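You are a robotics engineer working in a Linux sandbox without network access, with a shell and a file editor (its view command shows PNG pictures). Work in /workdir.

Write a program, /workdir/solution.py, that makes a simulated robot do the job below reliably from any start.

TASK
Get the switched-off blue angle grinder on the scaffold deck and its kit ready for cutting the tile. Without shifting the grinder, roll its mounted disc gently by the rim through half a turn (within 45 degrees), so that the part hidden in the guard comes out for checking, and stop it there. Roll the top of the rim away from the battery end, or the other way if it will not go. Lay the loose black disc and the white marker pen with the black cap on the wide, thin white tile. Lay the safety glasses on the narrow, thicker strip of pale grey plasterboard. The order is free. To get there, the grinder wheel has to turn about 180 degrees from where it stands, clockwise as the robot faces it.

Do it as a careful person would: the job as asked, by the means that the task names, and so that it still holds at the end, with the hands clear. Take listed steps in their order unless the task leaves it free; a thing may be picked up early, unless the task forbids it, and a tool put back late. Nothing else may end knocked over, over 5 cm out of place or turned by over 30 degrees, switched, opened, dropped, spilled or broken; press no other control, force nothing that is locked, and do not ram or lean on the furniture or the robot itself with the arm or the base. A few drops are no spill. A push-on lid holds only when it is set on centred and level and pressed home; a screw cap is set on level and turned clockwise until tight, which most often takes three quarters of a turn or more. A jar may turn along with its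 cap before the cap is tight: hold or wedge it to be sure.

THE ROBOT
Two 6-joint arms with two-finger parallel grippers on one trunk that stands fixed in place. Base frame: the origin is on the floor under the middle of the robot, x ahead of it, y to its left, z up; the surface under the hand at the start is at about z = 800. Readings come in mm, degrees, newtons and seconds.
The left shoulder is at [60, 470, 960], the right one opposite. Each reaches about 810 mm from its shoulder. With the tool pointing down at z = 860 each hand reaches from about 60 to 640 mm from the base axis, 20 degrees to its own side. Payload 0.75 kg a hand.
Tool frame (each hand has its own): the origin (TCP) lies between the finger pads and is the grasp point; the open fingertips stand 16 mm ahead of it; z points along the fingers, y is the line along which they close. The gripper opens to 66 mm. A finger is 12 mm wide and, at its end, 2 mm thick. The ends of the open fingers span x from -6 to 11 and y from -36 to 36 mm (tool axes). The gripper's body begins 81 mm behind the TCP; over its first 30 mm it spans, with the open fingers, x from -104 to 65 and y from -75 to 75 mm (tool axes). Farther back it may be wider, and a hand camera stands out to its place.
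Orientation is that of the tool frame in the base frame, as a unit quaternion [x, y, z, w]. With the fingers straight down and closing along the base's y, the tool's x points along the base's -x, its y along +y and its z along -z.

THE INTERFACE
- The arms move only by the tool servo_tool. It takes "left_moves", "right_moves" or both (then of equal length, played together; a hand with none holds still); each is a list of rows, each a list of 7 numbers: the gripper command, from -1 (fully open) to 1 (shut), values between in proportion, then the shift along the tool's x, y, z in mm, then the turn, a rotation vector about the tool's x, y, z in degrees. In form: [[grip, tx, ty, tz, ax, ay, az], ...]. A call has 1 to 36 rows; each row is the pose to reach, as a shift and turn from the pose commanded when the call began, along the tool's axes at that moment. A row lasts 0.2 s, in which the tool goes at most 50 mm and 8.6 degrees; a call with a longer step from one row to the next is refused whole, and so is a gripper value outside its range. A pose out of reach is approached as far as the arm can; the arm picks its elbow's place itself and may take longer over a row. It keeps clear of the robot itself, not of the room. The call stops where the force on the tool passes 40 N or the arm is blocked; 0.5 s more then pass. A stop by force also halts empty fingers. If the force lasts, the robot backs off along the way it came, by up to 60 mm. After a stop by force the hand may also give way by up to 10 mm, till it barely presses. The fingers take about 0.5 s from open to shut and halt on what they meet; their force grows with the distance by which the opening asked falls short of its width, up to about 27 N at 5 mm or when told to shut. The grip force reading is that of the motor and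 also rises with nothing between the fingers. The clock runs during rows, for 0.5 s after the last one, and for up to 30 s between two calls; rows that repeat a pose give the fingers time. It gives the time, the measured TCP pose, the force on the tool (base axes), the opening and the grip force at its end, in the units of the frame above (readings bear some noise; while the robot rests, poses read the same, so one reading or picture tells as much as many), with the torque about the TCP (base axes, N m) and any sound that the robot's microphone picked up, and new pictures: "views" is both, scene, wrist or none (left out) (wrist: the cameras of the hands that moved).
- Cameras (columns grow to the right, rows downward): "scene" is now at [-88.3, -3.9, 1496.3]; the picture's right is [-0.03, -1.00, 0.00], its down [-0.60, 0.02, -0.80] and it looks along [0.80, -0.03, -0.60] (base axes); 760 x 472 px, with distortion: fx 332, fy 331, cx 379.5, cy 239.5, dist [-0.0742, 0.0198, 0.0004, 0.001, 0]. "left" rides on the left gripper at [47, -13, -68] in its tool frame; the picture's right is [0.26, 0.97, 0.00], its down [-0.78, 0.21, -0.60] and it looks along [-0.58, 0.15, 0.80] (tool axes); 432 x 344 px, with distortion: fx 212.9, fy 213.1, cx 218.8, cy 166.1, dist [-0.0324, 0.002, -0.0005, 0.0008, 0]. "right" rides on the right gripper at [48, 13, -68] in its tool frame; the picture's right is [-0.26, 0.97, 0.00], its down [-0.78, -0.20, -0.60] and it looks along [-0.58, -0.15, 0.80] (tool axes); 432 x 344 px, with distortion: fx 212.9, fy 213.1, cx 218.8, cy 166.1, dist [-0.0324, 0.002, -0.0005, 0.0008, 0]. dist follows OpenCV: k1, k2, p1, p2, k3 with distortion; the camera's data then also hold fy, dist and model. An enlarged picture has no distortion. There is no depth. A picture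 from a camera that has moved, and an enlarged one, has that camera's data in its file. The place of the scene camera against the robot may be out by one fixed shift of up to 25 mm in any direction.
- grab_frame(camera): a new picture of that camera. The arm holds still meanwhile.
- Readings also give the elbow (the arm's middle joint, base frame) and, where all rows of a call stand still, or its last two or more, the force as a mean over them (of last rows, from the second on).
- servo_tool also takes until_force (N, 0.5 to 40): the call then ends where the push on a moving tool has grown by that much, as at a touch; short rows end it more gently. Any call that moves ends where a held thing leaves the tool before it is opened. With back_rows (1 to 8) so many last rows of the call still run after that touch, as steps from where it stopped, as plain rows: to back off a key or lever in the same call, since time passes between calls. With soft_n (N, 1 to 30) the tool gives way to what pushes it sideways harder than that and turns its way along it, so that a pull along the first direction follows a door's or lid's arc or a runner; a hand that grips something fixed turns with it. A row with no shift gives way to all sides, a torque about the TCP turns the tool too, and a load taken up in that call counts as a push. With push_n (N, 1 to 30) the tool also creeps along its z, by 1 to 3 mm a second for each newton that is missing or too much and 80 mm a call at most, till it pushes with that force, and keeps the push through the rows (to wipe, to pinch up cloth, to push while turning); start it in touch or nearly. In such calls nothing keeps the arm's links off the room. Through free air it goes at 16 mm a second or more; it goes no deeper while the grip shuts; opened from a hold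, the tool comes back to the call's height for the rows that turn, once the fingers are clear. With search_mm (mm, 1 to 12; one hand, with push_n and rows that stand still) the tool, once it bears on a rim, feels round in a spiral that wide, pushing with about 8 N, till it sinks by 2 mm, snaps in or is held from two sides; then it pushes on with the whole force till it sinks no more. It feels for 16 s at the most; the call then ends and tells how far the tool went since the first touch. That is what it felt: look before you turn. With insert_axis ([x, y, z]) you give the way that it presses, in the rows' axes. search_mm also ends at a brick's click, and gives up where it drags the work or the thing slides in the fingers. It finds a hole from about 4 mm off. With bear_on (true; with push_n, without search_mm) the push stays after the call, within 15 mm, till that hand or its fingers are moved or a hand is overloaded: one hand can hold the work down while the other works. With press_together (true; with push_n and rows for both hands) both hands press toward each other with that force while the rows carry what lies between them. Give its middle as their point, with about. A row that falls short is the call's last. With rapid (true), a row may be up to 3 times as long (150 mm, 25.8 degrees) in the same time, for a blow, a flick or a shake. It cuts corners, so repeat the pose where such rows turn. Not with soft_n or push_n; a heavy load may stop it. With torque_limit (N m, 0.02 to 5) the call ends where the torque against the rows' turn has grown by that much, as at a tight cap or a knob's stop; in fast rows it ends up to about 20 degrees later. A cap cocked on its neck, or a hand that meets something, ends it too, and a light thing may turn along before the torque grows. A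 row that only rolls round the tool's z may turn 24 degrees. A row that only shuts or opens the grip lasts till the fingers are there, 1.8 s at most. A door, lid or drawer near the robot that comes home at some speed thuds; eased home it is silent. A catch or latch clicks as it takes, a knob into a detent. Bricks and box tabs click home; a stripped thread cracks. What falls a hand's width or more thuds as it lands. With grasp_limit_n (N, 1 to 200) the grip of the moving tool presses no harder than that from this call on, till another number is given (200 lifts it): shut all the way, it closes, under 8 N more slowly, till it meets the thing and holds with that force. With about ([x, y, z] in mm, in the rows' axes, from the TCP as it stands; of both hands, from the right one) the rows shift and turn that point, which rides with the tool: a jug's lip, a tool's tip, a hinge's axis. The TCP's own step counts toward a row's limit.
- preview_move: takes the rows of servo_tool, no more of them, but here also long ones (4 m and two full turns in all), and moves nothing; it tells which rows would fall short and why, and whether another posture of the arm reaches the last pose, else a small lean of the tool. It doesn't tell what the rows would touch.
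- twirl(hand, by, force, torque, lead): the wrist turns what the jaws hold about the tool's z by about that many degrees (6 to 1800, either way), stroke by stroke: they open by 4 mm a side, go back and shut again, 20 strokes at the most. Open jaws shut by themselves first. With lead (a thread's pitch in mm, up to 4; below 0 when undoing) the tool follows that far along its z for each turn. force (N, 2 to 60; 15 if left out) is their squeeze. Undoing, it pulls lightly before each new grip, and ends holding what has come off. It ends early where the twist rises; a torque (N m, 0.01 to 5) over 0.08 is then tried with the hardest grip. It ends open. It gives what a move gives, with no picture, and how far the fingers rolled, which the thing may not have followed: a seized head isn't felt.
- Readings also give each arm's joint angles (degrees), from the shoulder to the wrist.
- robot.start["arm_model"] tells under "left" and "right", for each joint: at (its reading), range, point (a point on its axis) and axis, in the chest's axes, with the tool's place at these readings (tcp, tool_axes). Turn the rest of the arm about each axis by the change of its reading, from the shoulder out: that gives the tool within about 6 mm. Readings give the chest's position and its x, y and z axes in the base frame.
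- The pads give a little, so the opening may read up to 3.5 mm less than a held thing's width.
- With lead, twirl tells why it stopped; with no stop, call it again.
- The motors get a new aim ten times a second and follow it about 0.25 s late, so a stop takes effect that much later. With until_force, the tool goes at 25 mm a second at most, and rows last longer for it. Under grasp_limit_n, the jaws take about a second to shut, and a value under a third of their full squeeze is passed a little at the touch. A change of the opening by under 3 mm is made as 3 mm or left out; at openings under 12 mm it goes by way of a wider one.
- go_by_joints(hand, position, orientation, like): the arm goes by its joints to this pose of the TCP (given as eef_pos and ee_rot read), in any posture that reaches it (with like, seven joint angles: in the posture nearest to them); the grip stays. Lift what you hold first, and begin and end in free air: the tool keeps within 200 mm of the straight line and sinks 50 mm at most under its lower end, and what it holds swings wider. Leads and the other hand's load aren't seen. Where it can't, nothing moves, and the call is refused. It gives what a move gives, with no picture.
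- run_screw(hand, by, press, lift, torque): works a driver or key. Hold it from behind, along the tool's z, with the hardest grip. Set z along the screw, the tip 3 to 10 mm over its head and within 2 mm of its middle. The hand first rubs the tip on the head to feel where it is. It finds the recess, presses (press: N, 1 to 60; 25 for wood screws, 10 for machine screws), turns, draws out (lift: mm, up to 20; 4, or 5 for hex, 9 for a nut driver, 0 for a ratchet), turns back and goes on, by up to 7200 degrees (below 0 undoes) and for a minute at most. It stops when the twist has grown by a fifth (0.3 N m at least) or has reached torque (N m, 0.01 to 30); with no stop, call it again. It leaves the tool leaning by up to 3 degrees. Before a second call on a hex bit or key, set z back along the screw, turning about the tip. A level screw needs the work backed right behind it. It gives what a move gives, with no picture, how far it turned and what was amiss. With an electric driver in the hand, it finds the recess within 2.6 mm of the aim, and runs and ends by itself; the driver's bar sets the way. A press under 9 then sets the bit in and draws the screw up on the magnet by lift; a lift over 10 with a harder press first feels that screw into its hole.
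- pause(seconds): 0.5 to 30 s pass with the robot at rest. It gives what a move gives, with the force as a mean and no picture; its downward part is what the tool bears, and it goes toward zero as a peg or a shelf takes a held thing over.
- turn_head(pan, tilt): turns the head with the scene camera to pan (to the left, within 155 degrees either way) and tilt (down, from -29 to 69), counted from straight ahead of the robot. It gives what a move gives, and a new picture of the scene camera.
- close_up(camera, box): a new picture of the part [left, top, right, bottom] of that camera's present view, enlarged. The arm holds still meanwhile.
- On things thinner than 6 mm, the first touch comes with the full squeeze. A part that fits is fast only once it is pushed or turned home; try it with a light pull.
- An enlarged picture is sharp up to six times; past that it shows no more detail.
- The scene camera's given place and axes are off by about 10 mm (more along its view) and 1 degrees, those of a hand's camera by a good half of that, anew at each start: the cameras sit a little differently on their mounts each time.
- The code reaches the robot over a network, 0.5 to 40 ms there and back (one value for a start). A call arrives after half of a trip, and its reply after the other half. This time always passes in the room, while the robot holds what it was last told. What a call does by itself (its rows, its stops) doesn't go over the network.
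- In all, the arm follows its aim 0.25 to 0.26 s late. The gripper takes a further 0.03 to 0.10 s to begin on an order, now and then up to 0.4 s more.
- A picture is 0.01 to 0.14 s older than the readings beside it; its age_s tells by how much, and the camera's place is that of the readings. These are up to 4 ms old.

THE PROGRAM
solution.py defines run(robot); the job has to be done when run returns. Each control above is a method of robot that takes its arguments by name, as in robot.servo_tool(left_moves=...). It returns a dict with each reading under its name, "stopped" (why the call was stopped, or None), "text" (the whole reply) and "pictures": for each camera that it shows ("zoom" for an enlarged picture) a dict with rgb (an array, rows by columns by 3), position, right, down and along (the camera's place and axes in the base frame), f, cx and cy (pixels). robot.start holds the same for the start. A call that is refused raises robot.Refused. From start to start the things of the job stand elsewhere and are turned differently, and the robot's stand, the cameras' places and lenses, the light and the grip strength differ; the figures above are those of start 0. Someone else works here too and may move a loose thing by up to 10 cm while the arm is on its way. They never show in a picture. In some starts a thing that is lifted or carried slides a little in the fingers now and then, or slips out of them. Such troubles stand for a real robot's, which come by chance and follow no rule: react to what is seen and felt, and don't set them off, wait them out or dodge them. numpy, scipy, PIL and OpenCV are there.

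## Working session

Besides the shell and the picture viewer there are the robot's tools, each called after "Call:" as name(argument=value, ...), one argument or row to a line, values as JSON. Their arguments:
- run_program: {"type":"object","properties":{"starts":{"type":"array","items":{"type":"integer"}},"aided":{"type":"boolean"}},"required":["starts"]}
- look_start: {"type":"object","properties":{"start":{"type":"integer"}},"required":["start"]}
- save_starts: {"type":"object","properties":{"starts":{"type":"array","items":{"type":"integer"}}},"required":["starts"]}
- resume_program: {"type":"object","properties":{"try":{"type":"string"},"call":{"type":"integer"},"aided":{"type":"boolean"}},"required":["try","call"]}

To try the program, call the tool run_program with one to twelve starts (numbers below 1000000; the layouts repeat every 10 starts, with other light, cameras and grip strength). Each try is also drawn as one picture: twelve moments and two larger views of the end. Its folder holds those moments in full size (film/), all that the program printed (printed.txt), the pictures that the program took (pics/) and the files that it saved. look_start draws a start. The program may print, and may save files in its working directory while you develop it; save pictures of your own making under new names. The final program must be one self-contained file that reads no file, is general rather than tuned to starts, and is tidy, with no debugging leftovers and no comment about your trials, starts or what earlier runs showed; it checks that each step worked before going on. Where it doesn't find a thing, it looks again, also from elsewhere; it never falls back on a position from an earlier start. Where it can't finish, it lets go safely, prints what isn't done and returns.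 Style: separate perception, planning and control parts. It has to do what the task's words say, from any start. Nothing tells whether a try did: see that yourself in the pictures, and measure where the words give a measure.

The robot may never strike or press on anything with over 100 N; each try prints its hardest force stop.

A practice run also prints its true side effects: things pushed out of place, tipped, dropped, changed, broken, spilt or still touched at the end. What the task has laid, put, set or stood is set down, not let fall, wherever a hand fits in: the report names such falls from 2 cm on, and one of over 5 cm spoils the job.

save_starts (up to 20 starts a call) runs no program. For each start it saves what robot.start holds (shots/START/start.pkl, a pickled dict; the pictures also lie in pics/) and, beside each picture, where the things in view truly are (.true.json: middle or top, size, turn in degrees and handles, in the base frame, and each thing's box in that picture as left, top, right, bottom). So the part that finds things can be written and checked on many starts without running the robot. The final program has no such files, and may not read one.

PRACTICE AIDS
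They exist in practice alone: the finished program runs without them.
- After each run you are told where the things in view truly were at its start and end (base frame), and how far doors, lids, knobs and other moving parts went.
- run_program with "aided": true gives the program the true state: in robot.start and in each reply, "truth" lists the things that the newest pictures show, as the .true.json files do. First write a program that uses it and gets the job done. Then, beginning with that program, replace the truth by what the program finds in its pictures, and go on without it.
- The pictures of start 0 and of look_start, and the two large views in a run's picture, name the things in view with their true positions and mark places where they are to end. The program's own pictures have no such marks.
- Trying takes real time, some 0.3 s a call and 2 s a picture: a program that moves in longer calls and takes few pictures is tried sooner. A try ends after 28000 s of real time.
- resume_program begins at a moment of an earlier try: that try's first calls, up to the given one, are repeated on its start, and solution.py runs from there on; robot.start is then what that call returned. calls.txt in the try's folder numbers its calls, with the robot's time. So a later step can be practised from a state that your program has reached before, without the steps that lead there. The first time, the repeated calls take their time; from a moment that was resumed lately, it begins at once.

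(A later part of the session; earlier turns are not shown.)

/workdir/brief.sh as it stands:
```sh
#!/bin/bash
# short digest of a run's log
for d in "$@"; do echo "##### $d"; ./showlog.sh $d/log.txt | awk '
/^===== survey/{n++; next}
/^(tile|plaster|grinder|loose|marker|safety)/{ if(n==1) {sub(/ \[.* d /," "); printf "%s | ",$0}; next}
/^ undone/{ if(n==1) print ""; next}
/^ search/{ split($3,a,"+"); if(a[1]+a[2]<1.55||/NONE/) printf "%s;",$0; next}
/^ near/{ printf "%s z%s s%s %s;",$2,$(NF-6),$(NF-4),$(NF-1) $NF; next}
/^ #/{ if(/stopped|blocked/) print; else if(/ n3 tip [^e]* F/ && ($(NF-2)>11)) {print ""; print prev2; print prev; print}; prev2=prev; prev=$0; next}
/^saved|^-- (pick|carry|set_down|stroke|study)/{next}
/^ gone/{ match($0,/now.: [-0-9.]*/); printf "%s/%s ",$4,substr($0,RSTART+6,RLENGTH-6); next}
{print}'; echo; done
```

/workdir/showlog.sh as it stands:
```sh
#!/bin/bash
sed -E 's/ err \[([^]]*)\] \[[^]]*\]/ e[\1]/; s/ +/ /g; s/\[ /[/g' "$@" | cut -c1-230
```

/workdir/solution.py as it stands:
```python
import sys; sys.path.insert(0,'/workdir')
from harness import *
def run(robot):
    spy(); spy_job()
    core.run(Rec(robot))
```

```bash
cd /workdir; cp core.py solution.py; ./brief.sh runs/025_start123 runs/025_start116 runs/025_start134 | cut -c1-900; grep -l "left the tool" runs/025*/log.txt; grep -c SETBACK runs/025*/log.txt
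```

```text
##### runs/025_start123
grinder [-4.9 -1. ] | loose disc [-3. -2.1] | marker pen [-1. -1.5] | safety glasses [-1.9 2.6] | tile [-2.9 -0.2] | plasterboard strip [-1.5 -1. ] | 
-- see_to loose disc
tile z799.9 s0.88 [-2.9-0.9];loose zsup sn57 -1.];loose z801.1 s0.88 [-4.4-1.2];loose z801.6 s1.00 [-4.5-1.7];
 #68 r n2 tip [578.8 -360.9 801.4] e[1.5 -0.2 4.5] F [14. 4. 15.] w 61.6 0.0 slack 70 
 #69 r n1 tip [578.1 -360.2 801.7] e[0.9 0.5 2.3] F [-13. -4. 7.] w 53.6 0.5 slack 70 
 #70 r n3 tip [577.3 -359.8 801.6] F [0. 0. 11.] w 48.0 33.1 slack 69 
 search tile 0.73+0.77 0.57+0.67 0.57+0.63 ;-- see_to marker pen
tile z799.9 s0.92 [-3.0.3];marke z800.0 s0.86 [-6.7-3.8];marke z800.0 s0.81 [1.7-0.4];marke z800.0 s0.78 [-6.-3.3];
 #112 r n3 tip [622.6 -63.3 806.8] e[-0.1 1.3 3.7] F [4. 4. 9.] w 36.0 0.1 slack 32 
 #113 r n1 tip [623.2 -64. 806.1] e[0.6 0.6 1.3] F [2. 2. 6.] w 24.0 0.1 slack 33 
 #114 r n3 tip [623.4 -64.4 806.2] F [-14. -11. 4.] w 16.4 32.7 slack 33 
-- see_to safety glasses
plast z805.2 s0.92 [-4.9-3.4];safet z801.9 s0.93 [-4.63.9];safet zsup sn77 4.];safet zsup sn69 5.];
 #148 l n3 tip [449.8 238.3 822.3] e[-0.4 -0.9 -0.8] F [5. 1. 5.] w 24.0 0.1 slack 106 
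 #149 l n2 tip [447.5 236.4 818.7] e[-0.3 0.1 0.2] F [5. -0. 4.] w 24.0 0.0 slack 108 
 #150 l n3 tip [446.6 235.9 817.8] F [3. 0. 4.] w 5.2 14.5 slack 108 
 search plast 0.67+0.82 0.54+0.48 0.53+0.65 ;-- see_to grinder
grind z798.4 s0.96 [-4.90.7];34.5/38.5 73.2/77.4 109.1/116.7 142.7/153.4 178.8/191.2  search plast 0.67+0.83 0.54+0.53 0.54+0.66 ;
##### runs/025_start116
grinder [-1.3 -0.8] | loose disc [0.3 -1.6] | marker pen [1. -0.6] | safety glasses [-1. 1.1] | tile [-0.6 -0.7] | plasterboard strip [0. -0.4] | 
-- see_to loose disc
tile zsup sn102 -1.];loose z798.4 s0.74 [-1.3-0.6];loose z798.8 s0.75 [-1.3-0.2];loose z797.1 s0.28 [29.535.8]; SETBACK in pick : the hand's camera does not show the loose disc at the expected place
 SETBACK in see_to : the hand's camera does not show the loose disc at the expected place
-- let_go
-- see_to loose disc
tile zsup sn101 -1.];loose z797.9 s0.96 [-1.4-0.7];loose z798.7 s1.00 [-1.2-0.3];loose z798.7 s0.97 [-1.4-0.4];
 #91 r n2 tip [475.1 -256.6 800.8] e[1.4 0.4 5.5] F [9. 1. 17.] w 62.7 1.5 slack 101 
 #92 r n1 tip [474.7 -257.2 800.8] e[1. -0.2 2. ] F [-2. -3. 15.] w 56.4 6.4 slack 101 
 #93 r n3 tip [474.5 -257.1 800.8] F [4. 1. 15.] w 48.8 25.5 slack 101 
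-- see_to marker pen
tile zsup sn69 1.];marke zsup sn76 4.];marke z800.0 s0.85 [0.43.2];marke z800.0 s0.84 [0.83.3];
 #138 r n2 tip [578.3 30.4 804.9] e[0.5 1.3 5.7] F [-19. -18. 11.] w 37.6 0.0 slack 21 
 #139 r n1 tip [578.2 31.5 805. ] e[0.5 2.5 2.1] F [-1. 0. 6.] w 24.8 0.9 slack 22 
 #140 r n3 tip [576.9 33.3 804.9] F [14. 13. 6.] w 16.5 25.8 slack 22 
-- see_to safety glasses
plast z803.9 s0.89 [-3.8-2.7];safet z802.5 s0.84 [-2.83.2];safet z802.7 s0.87 [-3.3.7];safet z802.4 s0.79 [-3.23.4];
 #172 l n2 tip [347.1 323.9 821.2] e[0.1 0.3 -0.8] F [-1. 0. 5.] w 23.8 0.1 slack 212 
 #173 l n2 tip [344.1 321.3 816.7] e[-0.3 -0.1 -0.4] F [8. 0. 3.] w 23.8 0.0 slack 217 
 #174 l n3 tip [343.4 320.4 816.4] F [4. -1. 3.] w 5.3 13.4 slack 217 
 search plast 0.67+0.75 0.55+0.50 0.54+0.50 ;-- see_to grinder
grind z799.5 s0.95 [-1.9-0.6];36.8/37.3 76.0/76.7 112.0/113.0 152.0/152.4 178.7/179.5  search plast 0.67+0.75 0.56+0.50 0.54+0.52 ;
##### runs/025_start134
grinder [0.4 0.5] | loose disc [3.2 -0.7] | marker pen [5.1 1.1] | safety glasses [-1.6 0.6] | tile [1.3 1.3] | plasterboard strip [1.1 2. ] | 
-- see_to loose disc
tile z799.6 s0.88 [-0.80.9];loose z799.6 s0.80 [0.50.1];loose z800.1 s0.82 [-0.-0.1];loose z800.5 s0.93 [-0.10.5];
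 #66 r n2 tip [511.2 -345. 801.4] e[0.7 -0. 5.6] F [2. 2. 20.] w 61.6 0.0 slack 131 
 #67 r n1 tip [511.5 -345.1 801.5] e[1. -0.1 2.1] F [-9. -3. 18.] w 55.6 6.4 slack 131 
 #68 r n3 tip [511.8 -344.7 801.6] F [-8. -3. 16.] w 47.8 29.4 slack 130 
 search loose 0.80+0.49 0.79+1.00 0.67+0.33 ;-- see_to marker pen
tile z799.6 s0.99 [3.2-0.4];marke z800.0 s0.76 [3.2.];marke z800.0 s0.57 [3.2.1];marke z800.0 s0.66 [0.51.1];
 #104 r n2 tip [641.1 -105.5 807.8] e[1.2 1.3 5.4] F [6. 5. 11.] w 37.7 0.0 slack 36 
 #105 r n1 tip [639.1 -101.9 808. ] e[-0.8 4.9 2.3] F [-11. -6. 5.] w 23.9 1.1 slack 36 
 #106 r n3 tip [638.8 -101.2 807.8] F [-0. 1. 5.] w 15.6 30.1 slack 36 
 search loose 0.80+0.42 0.78+1.00 0.68+0.44 ;-- see_to safety glasses
plast z806.3 s1.00 [-1.81.9];safet zsup sn77 1.];safet z800.0 s0.86 [-2.80.6];safet z799.6 s0.89 [-3.31.1];
 #138 l n2 tip [387.5 280.4 820.5] e[-0.6 1.2 1. ] F [-8. 6. 5.] w 23.7 0.1 slack 300 
 #139 l n2 tip [393.6 279. 815.3] e[1.7 -1.2 0.3] F [-6. 4. 5.] w 23.7 0.1 slack 297 
 #140 l n3 tip [393.9 278.7 815.4] F [-5. 4. 5.] w 4.2 14.6 slack 297 
 search loose 0.80+0.47 0.77+1.00 0.67+0.42 ; search plast 0.72+0.83 0.59+0.50 0.56+0.48 ;-- see_to grinder
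grind z799.3 s0.96 [-0.80.9];37.5/39.5 75.6/79.1 112.1/117.0 149.3/155.7 177.8/186.2  search loose 0.81+0.44 0.78+1.00 0.67+0.35 ; search plast 0.72+0.83 0.58+0.49 0.56+0.47 ;
runs/025_start116/log.txt:2
runs/025_start123/log.txt:0
runs/025_start126/log.txt:2
runs/025_start131/log.txt:2
runs/025_start132/log.txt:0
runs/025_start133/log.txt:0
runs/025_start134/log.txt:0
runs/025_start137/log.txt:0
runs/025_start138/log.txt:0
runs/025_start139/log.txt:2
```

```bash
cd /workdir; cat src/b_camera.py src/c_fit.py src/e_shapes.py
```

```text
# =============================================================================
# Perception: cameras and their calibration
# =============================================================================

class View:
    """A picture together with the camera that took it."""

    def __init__(self, picture, camera):
        self.camera = camera
        self.rgb = np.asarray(picture["rgb"])
        axes = nearest_rotation([picture["right"], picture["down"], picture["along"]]).T
        self.pose = Pose(np.array(picture["position"], float), axes)
        self.focal = np.array([picture["f"], picture.get("fy", picture["f"])], float)
        self.centre = np.array([picture["cx"], picture["cy"]], float)
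        self.lens = np.array(picture.get("dist", np.zeros(5)), float)
        self.size = np.array(self.rgb.shape[1::-1])
        self.screens = []

    def seen_from(self, pose, screens=()):
        """The same picture with another camera pose; `screens` are convex things in the way."""
        view = copy.copy(self)
        view.pose, view.screens = pose, list(screens)
        return view

    def clear(self, margin):
        """A mask of the pixels that nothing known hides."""
        mask = np.ones(self.rgb.shape[:2], np.uint8)
        for corners in self.screens:
            hull = np.round(cv2.convexHull(self.project(corners).astype(np.float32))).astype(np.int32)
            cv2.fillConvexPoly(mask, hull, 0)
            cv2.polylines(mask, [hull], True, 0, 1 + 2 * int(margin))
        mask[[0, 1, -2, -1]] = mask[:, [0, 1, -2, -1]] = 0
        return mask

    def _distort(self, xy):
        k1, k2, p1, p2 = self.lens[:4]
        x, y = xy[..., 0], xy[..., 1]
        r2 = x * x + y * y
        gain = 1 + k1 * r2 + k2 * r2 * r2
        return np.stack([x * gain + 2 * p1 * x * y + p2 * (r2 + 2 * x * x),
                         y * gain + 2 * p2 * x * y + p1 * (r2 + 2 * y * y)], -1)

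    def project(self, points):
        local = self.pose.local(points)
        xy = np.clip(local[..., :2] / np.maximum(local[..., 2:], 1e-3), -2.0, 2.0)
        return self._distort(xy) * self.focal + self.centre

    def slopes(self, pixels):
        """Pixels as tangents of their angle from the camera's axis."""
        bent = (np.asarray(pixels, float) - self.centre) / self.focal
        xy = bent
        for _ in range(8):
            xy = xy + bent - self._distort(xy)
        return xy

    def on_plane(self, pixels, z):
        xy = self.slopes(pixels)
        rays = np.concatenate([xy, np.ones_like(xy[..., :1])], -1) @ self.pose.axes.T
        return self.pose.place + rays * (z - self.pose.place[2]) / rays[..., 2:]

    def brightness(self, points):
        """The log brightness at those of these points that are in sight."""
        rows_and_columns = self.project(points).T[::-1]
        shown = ndimage.map_coordinates(self.clear(1.0), rows_and_columns, order=0) > 0
        return np.log(ndimage.map_coordinates(self.rgb.mean(-1), rows_and_columns[:, shown], order=1) + 10.0)

    def footprint(self):
        """Middle and half size of the part of the deck that the picture shows well."""
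        if self.camera == "scene":
            corners = self.on_plane(self.size * np.array([[0, 0], [1, 0], [0, 1], [1, 1]]), DECK_Z)[:, :2]
            return (corners.max(0) + corners.min(0)) / 2, np.minimum(np.ptp(corners, axis=0) / 2, 400.0)
        height = self.pose.place[2] - DECK_Z
        return (self.pose.place + 0.4 * height * self.pose.axes[:, 2])[:2], min(1.3 * height, 330.0)

    def pixels_per_mm(self, point):
        return self.focal[0] / np.linalg.norm(point - self.pose.place)


class Plan:
    """A picture redrawn as seen from straight above, true to scale at one height."""

    def __init__(self, view, centre, half, step, z):
        self.step, self.z = step, z
        self.corner = np.asarray(centre[:2], float) - half
        counts = np.round(2 * np.broadcast_to(half, 2) / step).astype(int) + 1
        cells = np.stack(np.meshgrid(*map(np.arange, counts), indexing="ij"), -1)
        pixels = view.project(self.places(cells)).astype(np.float32)
        blur = 0.4 * step * view.pixels_per_mm(at_height(centre, z))
        source = cv2.GaussianBlur(view.rgb, (0, 0), blur) if blur > 0.6 else view.rgb
        self.rgb = cv2.remap(source, pixels, None, cv2.INTER_LINEAR,
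                             borderMode=cv2.BORDER_REPLICATE).astype(np.float32)
        self.valid = cv2.remap(view.clear(margin=3), pixels, None, cv2.INTER_NEAREST) > 0
        self.shade = np.log(self.rgb.mean(-1) + 10.0)

    def places(self, cells):
        xy = self.corner + np.asarray(cells, float) * self.step
        return np.concatenate([xy, np.full_like(xy[..., :1], self.z)], -1)

    def cells(self, points):
        return (np.asarray(points, float)[..., :2] - self.corner) / self.step

    def pattern(self):
        """Brightness and warmth of colour, each against its surroundings."""
        warmth = 2.0 * np.log((self.rgb[..., 0] + 10.0) / (self.rgb[..., 2] + 10.0))
        weight = self.valid.astype(np.float32)
        near = [cv2.GaussianBlur(layer * weight, (0, 0), 40.0 / self.step) for layer in (1, self.shade, warmth)]
        layers = [layer - mean / (near[0] + 1e-6) for layer, mean in zip((self.shade, warmth), near[1:])]
        return np.clip(np.dstack(layers), -0.5, 0.5) * weight[..., None]

    def edge_field(self, blur=0.9, faint=0.012):
        """Cosine and sine of twice each edge's direction, fading where there is no edge."""
        gx, gy = np.gradient(cv2.GaussianBlur(self.shade, (0, 0), blur))
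        weight = self.valid / (gx * gx + gy * gy + faint ** 2)
        return ((gx * gx - gy * gy) * weight).astype(np.float32), (2 * gx * gy * weight).astype(np.float32)

    def ring_score(self, edges, radius, width):
        """How well a circle of this radius fits the edges around each cell (1 at best)."""
        reach = int((radius + 3 * width) / self.step)
        x, y = np.mgrid[-reach:reach + 1, -reach:reach + 1] * self.step
        ring = np.exp(-0.5 * ((np.hypot(x, y) - radius) / width) ** 2)
        ring /= ring.sum()
        angle = 2 * np.arctan2(y, x)
        return (correlate(edges[0], ring * np.cos(angle)) + correlate(edges[1], ring * np.sin(angle)))


def correlate(image, kernel):
    return cv2.filter2D(image.astype(np.float32), -1, kernel.astype(np.float32),
                        borderType=cv2.BORDER_CONSTANT)


# =============================================================================
# Perception: fitting a shape to the edges in pictures
# =============================================================================

DARK, BRIGHT, EITHER, WIRE = "dark", "bright", "either", "wire"


@dataclass
class Part:
    """A convex piece given by its corners, or a wire or open border given by its bends.

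    `look` tells how it stands out from what lies around it. A `rough` piece helps
    to find a thing and hides edges of the other pieces, but is not fitted.
    """
    points: np.ndarray
    look: str = None
    rough: bool = False
    border: bool = False
    width: float = 0.0


def box_corners(xs, ys, zs):
    return np.array([[x, y, z] for x in xs for y in ys for z in zs], float)


def prism_corners(radius, ends, axis, sides=32):
    """The corners of a many-sided prism whose ends lie along one of the three axes."""
    ring = radius * heading(np.arange(sides) * 360.0 / sides)
    return np.roll(np.concatenate([ring + UP * end for end in ends]), axis + 1, axis=1)


def rim(part, parts, pose, view, spacing):
    """Points along a part's outline in a view, and the way it runs there (both in its own frame)."""
    def flat(points):
        local = view.pose.local(pose.apply(points))
        return (local[:, :2] / np.maximum(local[:, 2:], 1.0)).astype(np.float32)

    def contour(points):
        hull = cv2.convexHull(flat(points), returnPoints=False)[:, 0]
        return points[np.r_[hull, hull[0]]]

    corners = part.points if part.border or part.look == WIRE else contour(part.points)
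    steps = np.diff(corners, axis=0)
    lengths = np.r_[0.0, np.cumsum(np.linalg.norm(steps, axis=1))]
    marks = np.arange(spacing / 2, lengths[-1], spacing)
    side = np.searchsorted(lengths, marks) - 1
    ahead = unit(steps[side])
    points = corners[side] + ahead * (marks - lengths[side])[:, None]
    margin = 2.0 / np.linalg.norm(pose.place - view.pose.place)
    for cover in (flat(contour(other.points)) for other in parts if other.rough and other is not part):
        outward = unit(np.diff(cover, axis=0))[:, ::-1] * [1, -1]
        shown = ((flat(points)[:, None] - cover[:-1]) * outward).sum(-1).max(1) > margin
        points, ahead = points[shown], ahead[shown]
    return points, ahead


def outline(part, parts, pose, view, spacing):
    """Points along a part's outline in a view (own frame), with the picture's normals and scale across it."""
    points, ahead = rim(part, parts, pose, view, spacing)
    places, ahead = pose.apply(points), ahead @ pose.axes.T
    pixels = view.project(places)
    normals = unit(view.project(places + ahead) - pixels)[:, ::-1] * [1, -1]
    across = unit(np.cross(places - view.pose.place, ahead))
    scales = np.abs(((view.project(places + across) - pixels) * normals).sum(1))
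    return points, normals, np.clip(scales, 0.1, 8.0)


def shades_along(view, pixels, normals, offsets):
    """The log brightness on lines across an outline."""
    if not hasattr(view, "shade"):
        view.shade = np.log(cv2.GaussianBlur(view.rgb.astype(np.float32).mean(-1), (0, 0), 0.6) + 10.0)
    lines = pixels[:, None] + offsets[..., None] * normals[:, None]
    beside = normals[:, None, ::-1] * [1, -1]
    return np.mean([cv2.remap(view.shade, (lines + k * beside).astype(np.float32), None, cv2.INTER_LINEAR,
                              borderMode=cv2.BORDER_REPLICATE) for k in (-1, 0, 1)], 0)


def trace(view, part, pixels, normals, scales, reach):
    """How far along its normal each outline point's edge lies (px), and how strong it is."""
    reaches = np.maximum(reach * scales, 2.0)
    shares = np.linspace(-1, 1, 2 * int(3 * reaches.mean()) + 3)
    offsets = np.outer(reaches, shares)
    if part.look == WIRE:
        half = 0.5 * part.width * scales[:, None]
        sides = [shades_along(view, pixels, normals, offsets + k * (half + 1.5)) for k in (-1, 1)]
        core = np.mean([shades_along(view, pixels, normals, offsets + k * half) for k in (-0.7, 0, 0.7)], 0)
        strength = 0.5 * (np.minimum(*sides) + np.mean(sides, 0)) - core
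    else:
        step = (shades_along(view, pixels, normals, offsets + 1.0)
                - shades_along(view, pixels, normals, offsets - 1.0))
        strength = {DARK: step, BRIGHT: -step, EITHER: np.abs(step)}[part.look]
    best = np.argmax(strength * (1 - 0.4 * shares ** 2), 1)
    return shares[best] * reaches, strength[np.arange(len(best)), best]


@dataclass
class Fit:
    """A fitted pose, and the share of the visible outline that the pictures bear out."""
    pose: Pose
    support: float
    count: int


def find_edges(parts, pose, view, reach, spacing):
    """For each visible outline point: its place on the shape, its edge pixel, normal and weight."""
    clear = view.clear(2.0 * view.pixels_per_mm(pose.place))
    found = []
    for part in (p for p in parts if not p.rough):
        points, normals, scales = outline(part, parts, pose, view, spacing)
        pixels = view.project(pose.apply(points))
        keep = ndimage.map_coordinates(clear, pixels.T[::-1], order=0) > 0
        if keep.any():
            offsets, strength = trace(view, part, pixels[keep], normals[keep], scales[keep], reach)
            least = {DARK: 0.12, WIRE: 0.3}.get(part.look, 0.025)
            found.append(np.c_[points[keep], pixels[keep] + offsets[:, None] * normals[keep], normals[keep],
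                               (strength > least) / scales[keep]])
    return np.concatenate(found) if found else np.zeros((0, 8))


def fit_shape(parts, guess, views, freedom, reaches=(6.0, 3.0, 1.5), spacing=4.0):
    """Move a shape from a guess till its outline lies on the edges in these views.

    `freedom` is how far each of three turns and three shifts may plausibly go.
    """
    def moved(change):
        change = change * freedom
        return guess.turned(change[:3]).shifted(change[3:])

    def misses(change):
        pose = moved(change)
        return np.concatenate([((view.project(pose.apply(e[:, :3])) - e[:, 3:5]) * e[:, 5:7]).sum(1) * e[:, 7]
                               for view, e in zip(views, edges)])

    change = np.zeros(6)
    for reach in reaches:
        edges = [find_edges(parts, moved(change), view, reach, spacing) for view in views]
        seen = np.concatenate(edges)[:, 7] > 0
        if seen.sum() < 8:
            return Fit(guess, 0.0, 0)
        tolerance = max(0.2 * reach, 0.4)
        change = least_squares(lambda c: np.r_[np.arcsinh(misses(c) / tolerance), 0.7 * c], change,
                               loss="soft_l1", max_nfev=12).x
    return Fit(moved(change), float(np.mean(seen & (np.abs(misses(change)) < 1.2))), len(seen))


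# =============================================================================
# Perception: the things of the job, each in a frame that stands under it
# =============================================================================

BLACK, BLUE, PLAIN = "black", "blue", "plain"

DISC_RADIUS, DISC_THICKNESS, BORE_RADIUS = 57.5, 6.0, 11.0
PEN_RADIUS, PEN_HALF_LENGTH = 9.0, 65.0
TILE_HALF, TILE_THICKNESS = np.array([85.0, 100.0]), 7.0
STRIP_HALF, STRIP_THICKNESS = np.array([135.0, 37.5]), 12.5
WHEEL_RADIUS, WHEEL_THICKNESS = 46.0, 4.0
WHEEL_CENTRE, GRINDER_MIDDLE = np.array([0.0, 0.0, 51.0]), np.array([-40.0, -140.0, 36.0])

# The glasses look along their x; the frame runs from one temple's end to the other's.
GLASSES_FRAME = np.array([[-29.7, -40.7, 1.0], [-13.9, 63.2, 3.0], [-8.3, 68.2, 3.6], [2.0, 68.7, 9.1],
                          [16.7, 39.7, 22.9], [21.0, 0.0, 24.1], [17.6, -39.7, 22.4], [5.8, -64.2, 11.6],
                          [1.0, -67.0, 10.4], [-12.8, -66.0, 5.9], [-18.4, -63.4, 4.0], [-40.4, 39.2, 3.4]])


@dataclass(eq=False)
class Shape:
    """What a thing looks like and what room it takes.

    `parts` give its edges, `patches` points of a telling colour, and `blocks`
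    the boxes (lowest and highest corner) that it fills. After `period` degrees
    of turn it looks the same again. A thing that may lie on others has a `sole`.
    `rise` is how far its size in a close picture is trusted to correct its height,
    `contrast` holds white points and black points that have to show far apart, and
    `least_merit` is how well a picture has to match for it to count as found.
    """
    name: str
    parts: list
    patches: dict
    blocks: np.ndarray
    period: float = 360.0
    sole: np.ndarray = None
    rise: float = 1.5
    contrast: list = None
    least_merit: float = 1.3

    @property
    def top(self):
        return max(high[2] for _, high in self.blocks)

    @property
    def corners(self):
        return np.concatenate([part.points for part in self.parts])


def rounded_box(xs, ys, zs, bevel):
    sides = (xs, ys, zs)
    return np.concatenate([box_corners(*[side if i == k else np.add(side, (bevel, -bevel))
                                         for i, side in enumerate(sides)]) for k in range(3)])


def slab(name, half, thickness, bright_sides):
    sides = np.outer(half, (-1, 1))
    parts = [Part(box_corners(*sides, [thickness]), EITHER)]
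    if bright_sides:
        parts.append(Part(box_corners(*sides, [0.0, thickness]), BRIGHT))
    inner = [np.arange(10.0 - h, h - 9.0, 15.0) for h in half]
    return Shape(name, parts, {PLAIN: box_corners(*inner, [thickness])},
                 [(np.r_[-half, 0.0], np.r_[half, thickness])], 180.0, rise=0.0)


TILE = slab("tile", TILE_HALF, TILE_THICKNESS, bright_sides=False)
STRIP = slab("plasterboard strip", STRIP_HALF, STRIP_THICKNESS, bright_sides=True)
DISC = Shape("loose disc", [Part(prism_corners(DISC_RADIUS, (0.0, DISC_THICKNESS), 2, 48), DARK)],
             {BLACK: prism_corners(48.0, [DISC_THICKNESS], 2, 16)},
             [((-x, -y, 0.0), (x, y, DISC_THICKNESS)) for x, y in ((57, 22), (43, 43), (22, 57))], period=1.0,
             sole=np.r_[prism_corners(56.0, [0.0], 2, 24), prism_corners(30.0, [0.0], 2, 12)])
PEN = Shape("marker pen",
            [Part(prism_corners(8.5, (-PEN_HALF_LENGTH, 21.0), 0, 16) + UP * PEN_RADIUS, BRIGHT),
             Part(prism_corners(9.2, (21.0, PEN_HALF_LENGTH), 0, 16) + UP * PEN_RADIUS, DARK)],
            {BLACK: box_corners((30, 43, 56), (-3, 3), [12])},
            [((-PEN_HALF_LENGTH, -PEN_RADIUS, 0.0), (PEN_HALF_LENGTH, PEN_RADIUS, 2 * PEN_RADIUS))],
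            sole=box_corners(np.linspace(-63, 63, 22), [0], [0]), rise=0.0, least_merit=1.5,
            contrast=[box_corners(np.linspace(*xs, 6), (-1, 1), [16.0]) for xs in ((-55, 10), (35, 58))])
GLASSES = Shape("safety glasses", [Part(GLASSES_FRAME, WIRE, width=4.5)],
                {BLACK: np.linspace(GLASSES_FRAME[:-1], GLASSES_FRAME[1:], 3, endpoint=False).reshape(-1, 3)},
                [((-43.0, -71.0, 0.0), (46.0, 71.0, 27.0))],
                sole=box_corners(np.linspace(-30, 40, 8), np.linspace(-60, 60, 7), [0]))

# The grinder's x is the wheel's axis, pointing away from the gear head; its -y runs to the battery.
GRINDER = Shape("grinder",
                [Part(prism_corners(WHEEL_RADIUS, (-WHEEL_THICKNESS / 2, WHEEL_THICKNESS / 2), 0) + WHEEL_CENTRE, DARK),
                 Part(rounded_box((-12, 12), (-62, 13), (0, 73), 4), rough=True),
                 Part(rounded_box((-68, -14), (-24, 25), (0, 72), 5), rough=True),
                 Part(prism_corners(33.0, (-180.0, -20.0), 1) + [-49.0, 0.0, 37.0], DARK, rough=True),
                 Part(rounded_box((-82, -12), (-232, -175), (5, 70), 8), rough=True),
                 Part(rounded_box((-97, 3), (-301, -231), (8, 70), 6), DARK, rough=True)],
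                {BLUE: box_corners((-66, -49, -32), (-40, -95, -150, -175, -195), (30, 48)),
                 BLACK: np.r_[box_corners([-8], (-50, -25, 0), [65]),
                              box_corners((-88, -6), (-242, -266, -290), [64])]},
                [((-3, -40, 0), (3, 46, 97)), ((-13, -62, 0), (13, 14, 74)), ((-82, -210, 0), (-12, 28, 73)),
                 ((-56, -145, 0), (-28, -110, 83)), ((-100, -335, 0), (8, -200, 73))])

BASES = {DISC: TILE, PEN: TILE, GLASSES: STRIP}
THINGS = (GRINDER, DISC, PEN, GLASSES, TILE, STRIP)


def without(things, *shapes):
    return {shape: pose for shape, pose in things.items() if shape not in shapes}


def clearance(points, things):
    """The least distance from these points to any of the things (shape: pose)."""
    gaps = [np.inf]
    for shape, pose in things.items():
        local = pose.local(points)
        gaps += [np.linalg.norm(local - np.clip(local, low, high), axis=1).min() for low, high in shape.blocks]
    return min(gaps)
```

```bash
cd /workdir; cat src/d_calib.py src/f_find.py
```

```text
# =============================================================================
# Perception: where the hands and the cameras truly are
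# =============================================================================

# The steel plank's close-set holes have raised rims; those of the other plank are flat.
HOLE_Z, RAISED_HOLE_SPACING = DECK_Z + 3.1, 72.0
OPEN_WIDTH = 66.0
FINGER_END = np.array([4.0, 0.0, 16.0])
FINGER_OUTLINE = np.array([[-12.1, 3.1, -14.4], [-1.2, 0.1, 15.9], [9.0, 0.2, 16.2], [14.2, 12.7, -10.4]])
FINGER_HULL = np.array([[10, 0, 17], [-2, 0, 17], [20, 24, -30], [24, 0, -30],
                        [-27, 0, -52], [-22, 36, -52], [10, 40, -45]], float)


def both_fingers(points, width):
    """Points of the finger on the tool's +y side, and their mirror image, at this opening."""
    first = points + [0.0, width / 2, 0.0]
    return [first, (first * [1, -1, 1])[::-1]]


def find_holes(view):
    """The pixels of the round holes in the deck, which serve as landmarks."""
    plan = Plan(view, *view.footprint(), 0.65, HOLE_Z)
    edges = plan.edge_field()
    score = np.max([plan.ring_score(edges, radius, 0.55) for radius in (5.6, 6.2, 6.9, 7.7, 8.5)], 0)
    inside = ndimage.minimum_filter(plan.valid, 27, mode="constant")
    peaks = np.argwhere((score == ndimage.maximum_filter(score, 41)) & (score > 0.66) & inside)
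    cells = []
    for i, j in peaks:
        cuts = (score[i - 1:i + 2, j], score[i, j - 1:j + 2])
        cells.append(np.add((i, j), [0.5 * (a - c) / (a - 2 * b + c - 1e-9) for a, b, c in cuts]))
    return view.project(plan.places(np.reshape(cells, (-1, 2))))


def lay_over(places, known, first_shift):
    """The slight warp that lays these places on known ones, grown from a first shift."""
    tree = cKDTree(known)
    middle = places.mean(0)
    terms = np.c_[places - middle, np.ones(len(places))]
    stiff = np.diag([60.0, 60.0, 0.01]) ** 2
    warp = np.array([[0.0, 0.0], [0.0, 0.0], first_shift])
    for reach in (12.0, 12.0, 8.0, 6.0):
        gaps, nearest = tree.query(places + terms @ warp)
        rows = terms[gaps < reach]
        warp = np.linalg.solve(rows.T @ rows + stiff, rows.T @ (known[nearest] - places)[gaps < reach])
    return lambda xy: xy + (xy - middle) @ warp[:2] + warp[2]


def share_met(places, tree):
    """The share of these places that have a known one close by."""
    return (tree.query(places)[0] < 4.0).mean()


def coarse_plan(view):
    return Plan(view, *view.footprint(), 3.0, DECK_Z)


def likeness(plan, warp, references):
    """How much a plan, laid on the deck by this warp, looks like other plans (up to 1)."""
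    places = warp(plan.places(np.argwhere(plan.valid))[:, :2])
    own, other = [], []
    for reference in references:
        cells = reference.cells(places).T
        shown = ndimage.map_coordinates(reference.valid, cells, order=0)
        own.append(plan.pattern[plan.valid][shown])
        other.append(reference.pattern[tuple(np.round(cells[:, shown]).astype(int))])
    own, other = np.concatenate(own).ravel(), np.concatenate(other).ravel()
    return own @ other / (np.linalg.norm(own) * np.linalg.norm(other) + 1e-9)


@dataclass
class Sighting:
    """The holes that one picture shows."""
    view: View
    effects: tuple
    slopes: np.ndarray
    holes: np.ndarray
    width: float
    jitter: np.ndarray = field(default_factory=lambda: np.zeros(6))


class Calibration:
    """Learns where the hands and the cameras truly are, from the holes in the deck.

    The unknowns are each camera's seat on its mount, each joint's offset and
    give under gravity, and the places of the holes. They are fitted together to
    all pictures so far, so every further picture sharpens them.
    """
    HAND_SEAT = np.r_[[0.6] * 3, [8.0] * 3]
    SCENE_SEAT = np.r_[[1.5] * 3, [20.0] * 3]
    JOINTS = np.r_[1.0, 1.0, 1.0, 1.5, 1.5, 2.5, [0.5] * 4, [0.25] * 2]
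    JITTER = np.r_[[0.06] * 3, [0.2] * 3]

    def __init__(self, models, mounts):
        self.models, self.mounts = models, mounts
        arm = np.r_[self.HAND_SEAT, self.JOINTS]
        self.spread = np.r_[self.SCENE_SEAT, arm, arm]
        numbers = np.split(np.arange(len(self.spread)), [6, 6 + len(arm)])
        self.slots = dict(zip(("scene", *HANDS), numbers))
        self.values = np.zeros(len(self.spread))
        self.holes = np.zeros((0, 3))
        self.sightings = []
        self.finger_ends = {}

    def joint_effects(self, hand, angles):
        """The tool's read place, and how each unknown of the joints turns and shifts it."""
        model = self.models[hand]
        tool, points, axes = model.forward(angles)
        moves = np.r_[axes.T, np.radians(np.cross(axes, tool.place - points).T)]
        weight_at = tool.place - 0.6 * model.hand_length * tool.axes[:, 2]
        levers = (np.cross(weight_at - points, -UP) * axes).sum(1)
        give = moves[:, 1:5] * levers[1:5] / [400.0, 300.0, 80.0, 80.0]
        play = moves[:, 3:5] * np.tanh(levers[3:5] / 12.0)
        return tool.place, np.c_[moves, give, play]

    def true_tool(self, hand, read, angles):
        """Where the tool truly is, given its read pose and the joint angles."""
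        error = self.joint_effects(hand, angles)[1] @ self.values[self.slots[hand]][6:]
        camera = read.turned(error[:3]).shifted(error[3:]) @ self.mounts[hand] @ self.seat(hand)
        return camera @ self.lookout(hand).inverse()

    def lookout(self, hand):
        """The pose of a hand's camera in the frame of its fingers."""
        camera = self.mounts[hand] @ self.seat(hand)
        if hand in self.finger_ends:
            return camera.shifted(FINGER_END - camera.apply(self.finger_ends[hand]))
        return camera

    def seat(self, camera):
        values = self.values[self.slots[camera]]
        return Pose(values[3:6], turn(values[:3]))

    def corrected(self, view, angles=None, width=OPEN_WIDTH):
        """A view with its camera where it truly was."""
        effects = None if angles is None else self.joint_effects(view.camera, angles)
        return self._placed(view, self._camera(view, effects)[0], width)

    def learn(self, view, angles=None, width=OPEN_WIDTH, shift=None):
        """Take in a picture's holes, and return the view with its camera where it truly was.

        `shift` tells how far the holes lie from where they seem to, if that may be far.
        """
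        seen = self.corrected(view, angles, width)
        pixels = find_holes(seen)
        if len(pixels) < 3:
            return seen
        effects = None if angles is None else self.joint_effects(view.camera, angles)
        numbers = self._match(seen.on_plane(pixels, HOLE_Z)[:, :2], shift)
        self.sightings.append(Sighting(view, effects, view.slopes(pixels), numbers, width))
        self._adjust()
        return self._true_view(self.sightings[-1])

    def with_hand(self, hand, shots):
        """The calibration after a hand's first pictures, each a view with its joint angles.

        The holes form a regular pattern, so it is not plain which is which. The likeliest
        matches are each followed through, and the one that agrees best with the head is kept.
        """
        candidates = []
        for shift in self._first_shifts(self.corrected(*shots[0])):
            candidates.append(copy.deepcopy(self))
            candidates[-1].learn(*shots[0], shift=shift)
            for shot in shots[1:]:
                candidates[-1].learn(*shot)
        best = max(candidates, key=lambda candidate: candidate.agreement(hand))
        best.learn_fingers(hand, [view for view, _ in shots])
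        return best

    def agreement(self, hand):
        """How much a hand's pictures look like the head's, once both are laid on the deck."""
        references = self._plans("scene")
        return sum(likeness(plan, lambda xy: xy, references) for plan in self._plans(hand))

    def pictures_of(self, point):
        """All the pictures so far that face a point, with their cameras where they truly were."""
        return [view for view in map(self._true_view, self.sightings) if unit(view.pose.local(point))[2] > 0.6]

    def learn_fingers(self, hand, views):
        """Pin a hand camera's seat to the open fingers, which stand still in all its pictures."""
        mount = self.mounts[hand] @ self.seat(hand)
        view = views[0].seen_from(mount)
        view.rgb = np.median([v.rgb for v in views], 0).astype(np.uint8)
        parts = [Part(points - FINGER_END, DARK, border=True) for points in both_fingers(FINGER_OUTLINE, OPEN_WIDTH)]
        fit = fit_shape(parts, Pose.level(FINGER_END), [view], np.r_[[0.2] * 3, [6.0] * 3],
                        (8.0, 5.0, 3.0, 1.5, 1.0), spacing=1.5)
        if fit.support > 0.8:
            self.finger_ends[hand] = mount.local(fit.pose.place)
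            self._adjust()

    def _true_view(self, sighting):
        pose, _ = self._camera(sighting.view, sighting.effects, sighting.jitter)
        return self._placed(sighting.view, pose, sighting.width)

    def _plans(self, camera):
        return [coarse_plan(self._true_view(s)) for s in self.sightings if s.view.camera == camera]

    def _placed(self, view, pose, width):
        if view.camera == "scene":
            return view.seen_from(pose)
        tool = pose @ self.lookout(view.camera).inverse()
        return view.seen_from(pose, [tool.apply(hull) for hull in both_fingers(FINGER_HULL, width)])

    def _camera(self, view, effects, jitter=np.zeros(6)):
        """The true pose of a view's camera, and its derivative by the unknowns."""
        read = view.pose
        pose = read @ self.seat(view.camera)
        slope = np.kron(np.eye(2), read.axes)
        if effects is not None:
            pivot, moves = effects
            error = moves @ self.values[self.slots[view.camera]][6:]
            pose = pose.turned(error[:3], pivot).shifted(error[3:])
            swing = np.radians(np.cross(moves[:3].T, read.place - pivot).T)
            slope = np.c_[slope, np.r_[moves[:3], moves[3:] + swing]]
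        return pose.turned(jitter[:3]).shifted(jitter[3:]), slope

    def _first_shifts(self, view, count=3):
        """The likeliest different shifts that lay a view's holes on known ones."""
        places, known = view.on_plane(find_holes(view), HOLE_Z)[:, :2], self.holes[:, :2]
        tree, plan, references = cKDTree(known), coarse_plan(view), self._plans("scene")
        options = []
        for shift in (known[n] - place for place in places for n in tree.query_ball_point(place, 90.0)):
            warp = lay_over(places, known, shift)
            merit = 0.3 * share_met(warp(places), tree) + likeness(plan, warp, references)
            options.append((merit, shift, (warp(places) - places).mean(0)))
        shifts = []
        while options and len(shifts) < count:
            _, shift, outcome = max(options, key=lambda option: option[0])
            shifts.append(shift)
            options = [option for option in options if np.linalg.norm(option[2] - outcome) > 30.0]
        return shifts or [None]

    def _match(self, places, shift):
        """The number of the known hole at each of these places; the rest become new holes."""
        numbers = np.full(len(places), -1)
        known = self.holes[:, :2]
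        if len(known):
            tree = cKDTree(known)
            gaps, nearest = tree.query(places)
            shifts = [np.zeros(2), *(known[nearest] - places)[gaps < 22.0][:8]] if shift is None else [shift]
            places = max((lay_over(places, known, first)(places) for first in shifts), key=lambda p: share_met(p, tree))
            gaps, nearest = tree.query(places)
            numbers = np.where(gaps < 14.0, nearest, -1)
        new = numbers < 0
        numbers[new] = len(self.holes) + np.arange(new.sum())
        self.holes = np.r_[self.holes, np.c_[places[new], np.full(new.sum(), HOLE_Z)]]
        return numbers

    def _adjust(self):
        """Robust Gauss-Newton steps on all the unknowns."""
        first_jitter = len(self.values)
        first_hole = first_jitter + 6 * len(self.sightings)
        spacing = cKDTree(self.holes).query(self.holes, 2)[0][:, 1:]
        heights = np.where(spacing < RAISED_HOLE_SPACING, HOLE_Z, DECK_Z)
        for round_number, tolerance in enumerate((10.0, 10.0, 4.0, 2.0, 2.0)):
            rise = (self.holes - heights) * UP
            state = np.r_[self.values, np.ravel([s.jitter for s in self.sightings]), rise.ravel()]
            firm = np.r_[self.spread, np.tile(self.JITTER, len(self.sightings)),
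                         np.hypot([1e3, 1e3, 0.7], 1.5 * rise).ravel()] ** -2.0
            normal, pull = np.diag(firm), -firm * state
            for number, sighting in enumerate(self.sightings):
                miss, by_camera, by_hole, slope = self._hole_misses(sighting)
                fresh = round_number == 0 and sighting is self.sightings[-1]
                weight = np.repeat(1 / (1 + (miss ** 2).sum(1) / (300.0 if fresh else tolerance) ** 2), 2)
                rows = np.c_[by_camera @ slope, by_camera, by_hole]
                columns = np.r_[self.slots[sighting.view.camera], first_jitter + 6 * number + np.arange(6),
                                (first_hole + 3 * sighting.holes[:, None] + np.arange(3)).ravel()]
                np.add.at(normal, np.ix_(columns, columns), (rows.T * weight) @ rows)
                np.add.at(pull, columns, (rows.T * weight) @ miss.ravel())
            for hand in self.finger_ends:
                miss, rows = self._finger_miss(hand)
                columns = self.slots[hand][:6]
                normal[np.ix_(columns, columns)] += rows.T @ rows
                pull[columns] += rows.T @ miss
            step = np.linalg.solve(normal, pull)
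            self.values += step[:first_jitter]
            for sighting, change in zip(self.sightings, step[first_jitter:first_hole].reshape(-1, 6)):
                sighting.jitter += change
            self.holes += step[first_hole:].reshape(-1, 3)

    def _finger_miss(self, hand):
        """How far the fingers' end is seen from where the seat puts it, with the derivative."""
        noise = 1.5
        seen = self.finger_ends[hand]
        miss = self.mounts[hand].local(FINGER_END) - self.seat(hand).apply(seen)
        return miss / noise, np.c_[np.radians(np.cross(np.eye(3), seen).T), np.eye(3)] / noise

    def _hole_misses(self, sighting):
        """A picture's misses in units of their noise, with derivatives by camera and holes."""
        pose, slope = self._camera(sighting.view, sighting.effects, sighting.jitter)
        rays = self.holes[sighting.holes] - pose.place
        local = rays @ pose.axes
        depth, slopes = local[:, 2:], local[:, :2] / local[:, 2:]
        noise = np.hypot(0.25 / sighting.view.focal[0], 0.3 / depth)
        by_place = (pose.axes.T[:2] - slopes[:, :, None] * pose.axes[:, 2]) / (depth * noise)[:, :, None]
        by_turn = np.radians(np.cross(by_place, rays[:, None]))
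        by_camera = np.concatenate([by_turn, -by_place], -1).reshape(-1, 6)
        by_hole = np.einsum("ij,iab->iajb", np.eye(len(rays)), by_place).reshape(len(by_camera), -1)
        return (sighting.slopes - slopes) / noise, by_camera, by_hole, slope


# =============================================================================
# Perception: finding the things
# =============================================================================

LEAST_SUPPORT, LEAST_SUPPORT_IN_PLACE = 0.55, 0.43


class Chart:
    """The edges and colours that pictures from one camera place show on the deck."""
    STEP = 2.0
    DIRECTIONS = 16
    BLOCK = 130
    BORDER = 180

    def __init__(self, views, centre, half):
        self.views = views
        self.layers = {}
        for view in views:
            self.plan = Plan(view, centre, half, self.STEP, DECK_Z)
            if self.plan.valid.any():
                for key, layer in self._layers(self.plan).items():
                    layer = np.pad(layer * self.plan.valid, self.BORDER).astype(np.float32)
                    self.layers[key] = np.maximum(layer, self.layers.get(key, 0.0))

    def _layers(self, plan):
        slope = np.dstack(np.gradient(cv2.GaussianBlur(plan.shade, (0, 0), 0.6)))
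        size = np.linalg.norm(slope, axis=-1)
        strength, normals = size / np.hypot(size, 0.025), unit(slope)
        tone = plan.shade - np.median(plan.shade[plan.valid])
        blueness = np.log((plan.rgb[..., 2] + 10.0) / (plan.rgb[..., 0] + 10.0))
        layers = {k: strength * np.clip(normals @ heading(360.0 * k / self.DIRECTIONS)[:2], 0, 1) ** 6
                  for k in range(self.DIRECTIONS)}
        layers[BLACK] = np.clip((-tone - 0.2) / 0.35, 0, 1)
        layers = {key: cv2.GaussianBlur(cv2.dilate(layer.astype(np.float32), np.ones((3, 3))), (0, 0), 0.7)
                  for key, layer in layers.items()}
        for k in range(self.DIRECTIONS):
            layers[EITHER, k] = np.maximum(layers[k], layers[(k + self.DIRECTIONS // 2) % self.DIRECTIONS])
        layers[BLUE] = np.clip((blueness - np.median(blueness[plan.valid]) - 0.15) / 0.3, 0, 1)
        layers[PLAIN] = np.exp(-(cv2.GaussianBlur(size, (0, 0), 2.0) / 0.015) ** 2) * (tone > -0.15)
        return layers

    def _flatten(self, points, z=DECK_Z):
        """Where the camera's rays through these points meet a level plane."""
        eye = self.views[0].pose.place
        return eye + (points - eye) * (z - eye[2]) / (points[..., 2:] - eye[2])

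    def _template(self, shape, pose):
        """The layer, the cell offset and the weight of each probe for a shape at this pose."""
        view = self.views[0]
        probes = []
        for part in (p for p in shape.parts if p.look):
            points, ahead = rim(part, shape.parts, pose, view, 9.0)
            places = self._flatten(pose.apply(points))
            outward = unit(np.cross(self._flatten(pose.apply(points + ahead)) - places, UP))
            if part.look == WIRE:
                outward = np.r_[outward, -outward]
                places = np.r_[places, places] + outward * part.width / 2
            else:
                middle = self._flatten(pose.apply(part.points.mean(0)))
                outward *= np.sign(((places - middle) * outward).sum(1))[:, None]
            for place, normal in zip(places, outward * (-1 if part.look == BRIGHT else 1)):
                k = round(bearing(normal) * self.DIRECTIONS / 360.0) % self.DIRECTIONS
                probes.append(((EITHER, k) if part.look == EITHER else k, place, 1.0))
        edge_count = len(probes)
        for key, points in shape.patches.items():
            probes += [(key, place, 0.7 * edge_count / len(points)) for place in self._flatten(pose.apply(points))]
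        keys, places, weights = zip(*probes)
        offsets = np.round((np.array(places) - self._flatten(self._middle(shape, pose)))[:, :2] / self.STEP)
        offsets = np.clip(offsets.astype(int), -self.BORDER, self.BORDER) + self.BORDER
        return zip(keys, offsets, np.array(weights, np.float32) / sum(weights))

    @staticmethod
    def _middle(shape, pose):
        return pose.place + UP * shape.top / 2

    def guesses(self, shape, count=3):
        """The likeliest poses of a shape on the deck, best first, each with a score up to 1."""
        size = np.array(self.plan.valid.shape)
        best, yaws = np.zeros(size), np.zeros(size)
        for i in range(0, size[0], self.BLOCK):
            for j in range(0, size[1], self.BLOCK):
                block = np.s_[i:i + self.BLOCK, j:j + self.BLOCK]
                rows, columns = best[block].shape
                middle = self.plan.places([i + rows / 2, j + columns / 2])
                for yaw in np.arange(0.0, shape.period, 4.0):
                    score = np.zeros((rows, columns), np.float32)
                    for key, (a, b), weight in self._template(shape, Pose.level(middle, yaw)):
                        score += weight * self.layers[key][i + a:i + a + rows, j + b:j + b + columns]
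                    yaws[block][score > best[block]] = yaw
                    best[block] = np.maximum(best[block], score)
        peaks = sorted(map(tuple, np.argwhere(best == ndimage.maximum_filter(best, 15))), key=lambda c: -best[c])
        middles = [self._flatten(self.plan.places(cell), DECK_Z + shape.top / 2) for cell in peaks[:count]]
        return [(best[cell], Pose.level(at_height(middle, DECK_Z), yaws[cell])) for cell, middle in zip(peaks, middles)]


def settled(shape, pose, things):
    """How a thing at this place and heading comes to rest on the deck and on the flat things there."""
    level = Pose.level(pose.place, pose.yaw)
    floors = np.full(len(shape.sole), DECK_Z)
    for other in {TILE, STRIP, DISC} & set(things) - {shape}:
        points = things[other].local(level.apply(shape.sole))
        for low, high in other.blocks:
            over = np.all((points[:, :2] > low[:2]) & (points[:, :2] < high[:2]), axis=1)
            floors[over] = np.maximum(floors[over], things[other].place[2] + high[2])
    terms = np.c_[shape.sole[:, :2], np.ones(len(floors))]
    rise_x, rise_y, z = linprog([0.0, 0.0, 1.0], A_ub=-terms, b_ub=-floors, bounds=(None, None)).x
    return Pose(at_height(pose.place, z), level.axes @ turn(np.degrees(np.arctan([rise_y, -rise_x, 0.0]))))


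def along_sight(pose, view, z):
    """A pose moved to another height so that it keeps its place in a view."""
    ray = pose.place - view.pose.place
    return pose.shifted(ray * (z - pose.place[2]) / ray[2])


def doubt(shape, pose, views):
    """What speaks against a black and white thing being at this pose: too little contrast."""
    if shape.contrast is None:
        return 0.0
    white, black = (np.concatenate([view.brightness(pose.apply(points)) for view in views])
                    for points in shape.contrast)
    if not (white.size and black.size):
        return 0.2
    return float(np.clip(0.6 * (1.05 - np.median(white) + np.median(black)), 0.0, 0.4))


def uncluttered(views, shape, pose, things):
    """For a base, the views with the things on and beside it blanked out, so that their edges do not mislead."""
    if shape not in BASES.values():
        return views
    screens = [things[other].apply(box_corners(*(np.transpose(block) + [-3.0, 3.0])))
               for other in set(BASES) & set(things) for block in other.blocks
               if clearance([things[other].place], {shape: pose}) < 70.0]
    return [view.seen_from(view.pose, view.screens + screens) for view in views]


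def fit_thing(shape, guess, views, rise=0.0):
    """Fit a thing that is at rest; its height may be off by about `rise`."""
    fit = fit_shape(shape.parts, guess, views, np.array([0.0, 0.0, 3.5, 7.0, 7.0, rise]))
    return replace(fit, support=fit.support - doubt(shape, fit.pose, views))


def fit_near(shape, guess, views, rise=0.0):
    """Fit a thing from a guess that may be a centimetre or two off."""
    starts = [guess, *(guess.shifted(9.0 * way) for way in heading(np.arange(0.0, 360.0, 60.0)))]
    fits = [fit_thing(shape, start, views, rise) for start in starts]
    best = max(fits, key=lambda fit: fit.support * np.sqrt(fit.count))
    return fit_thing(shape, best.pose, views, rise)


def gauged(base, pose, views):
    """A base's pose with its height, which takes pictures from many sides to tell."""
    fit = fit_thing(base, fit_thing(base, pose, views, 3.0).pose, views, 3.0)
    return fit.pose if fit.support > LEAST_SUPPORT and -2.0 < fit.pose.place[2] - DECK_Z < 10.0 else pose


def search(shape, chart, things):
    """The poses at which a chart shows a thing, each with its merit; `things` tells where each was seen last."""
    known = things.get(shape)

    def at_rest(guess):
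        if shape.sole is None:
            return guess if known is None else along_sight(guess, chart.views[0], known.place[2])
        for _ in range(2):
            rest = settled(shape, guess, things)
            guess = Pose(along_sight(guess, chart.views[0], rest.place[2]).place, rest.axes)
        return guess

    found, solid = [], without(things, shape, *BASES, *BASES.values())
    for score, guess in chart.guesses(shape):
        fit = fit_near(shape, at_rest(guess), uncluttered(chart.views, shape, guess, things))
        if score + fit.support > shape.least_merit and clearance([fit.pose.place + 10.0 * UP], solid) > 0.0:
            moved = np.inf if known is None else level_distance(fit.pose.place, known.place)
            found.append((score + fit.support + 0.3 * (moved < 120.0) + 0.15 * (moved < 12.0), fit.pose))
    if known is not None:
        fit = fit_thing(shape, at_rest(known), uncluttered(chart.views, shape, known, things))
        if fit.support > LEAST_SUPPORT:
            found.append((0.8 + fit.support, fit.pose))
    return found


def likeliest(found):
    return max(found, key=lambda entry: entry[0])[1]
```

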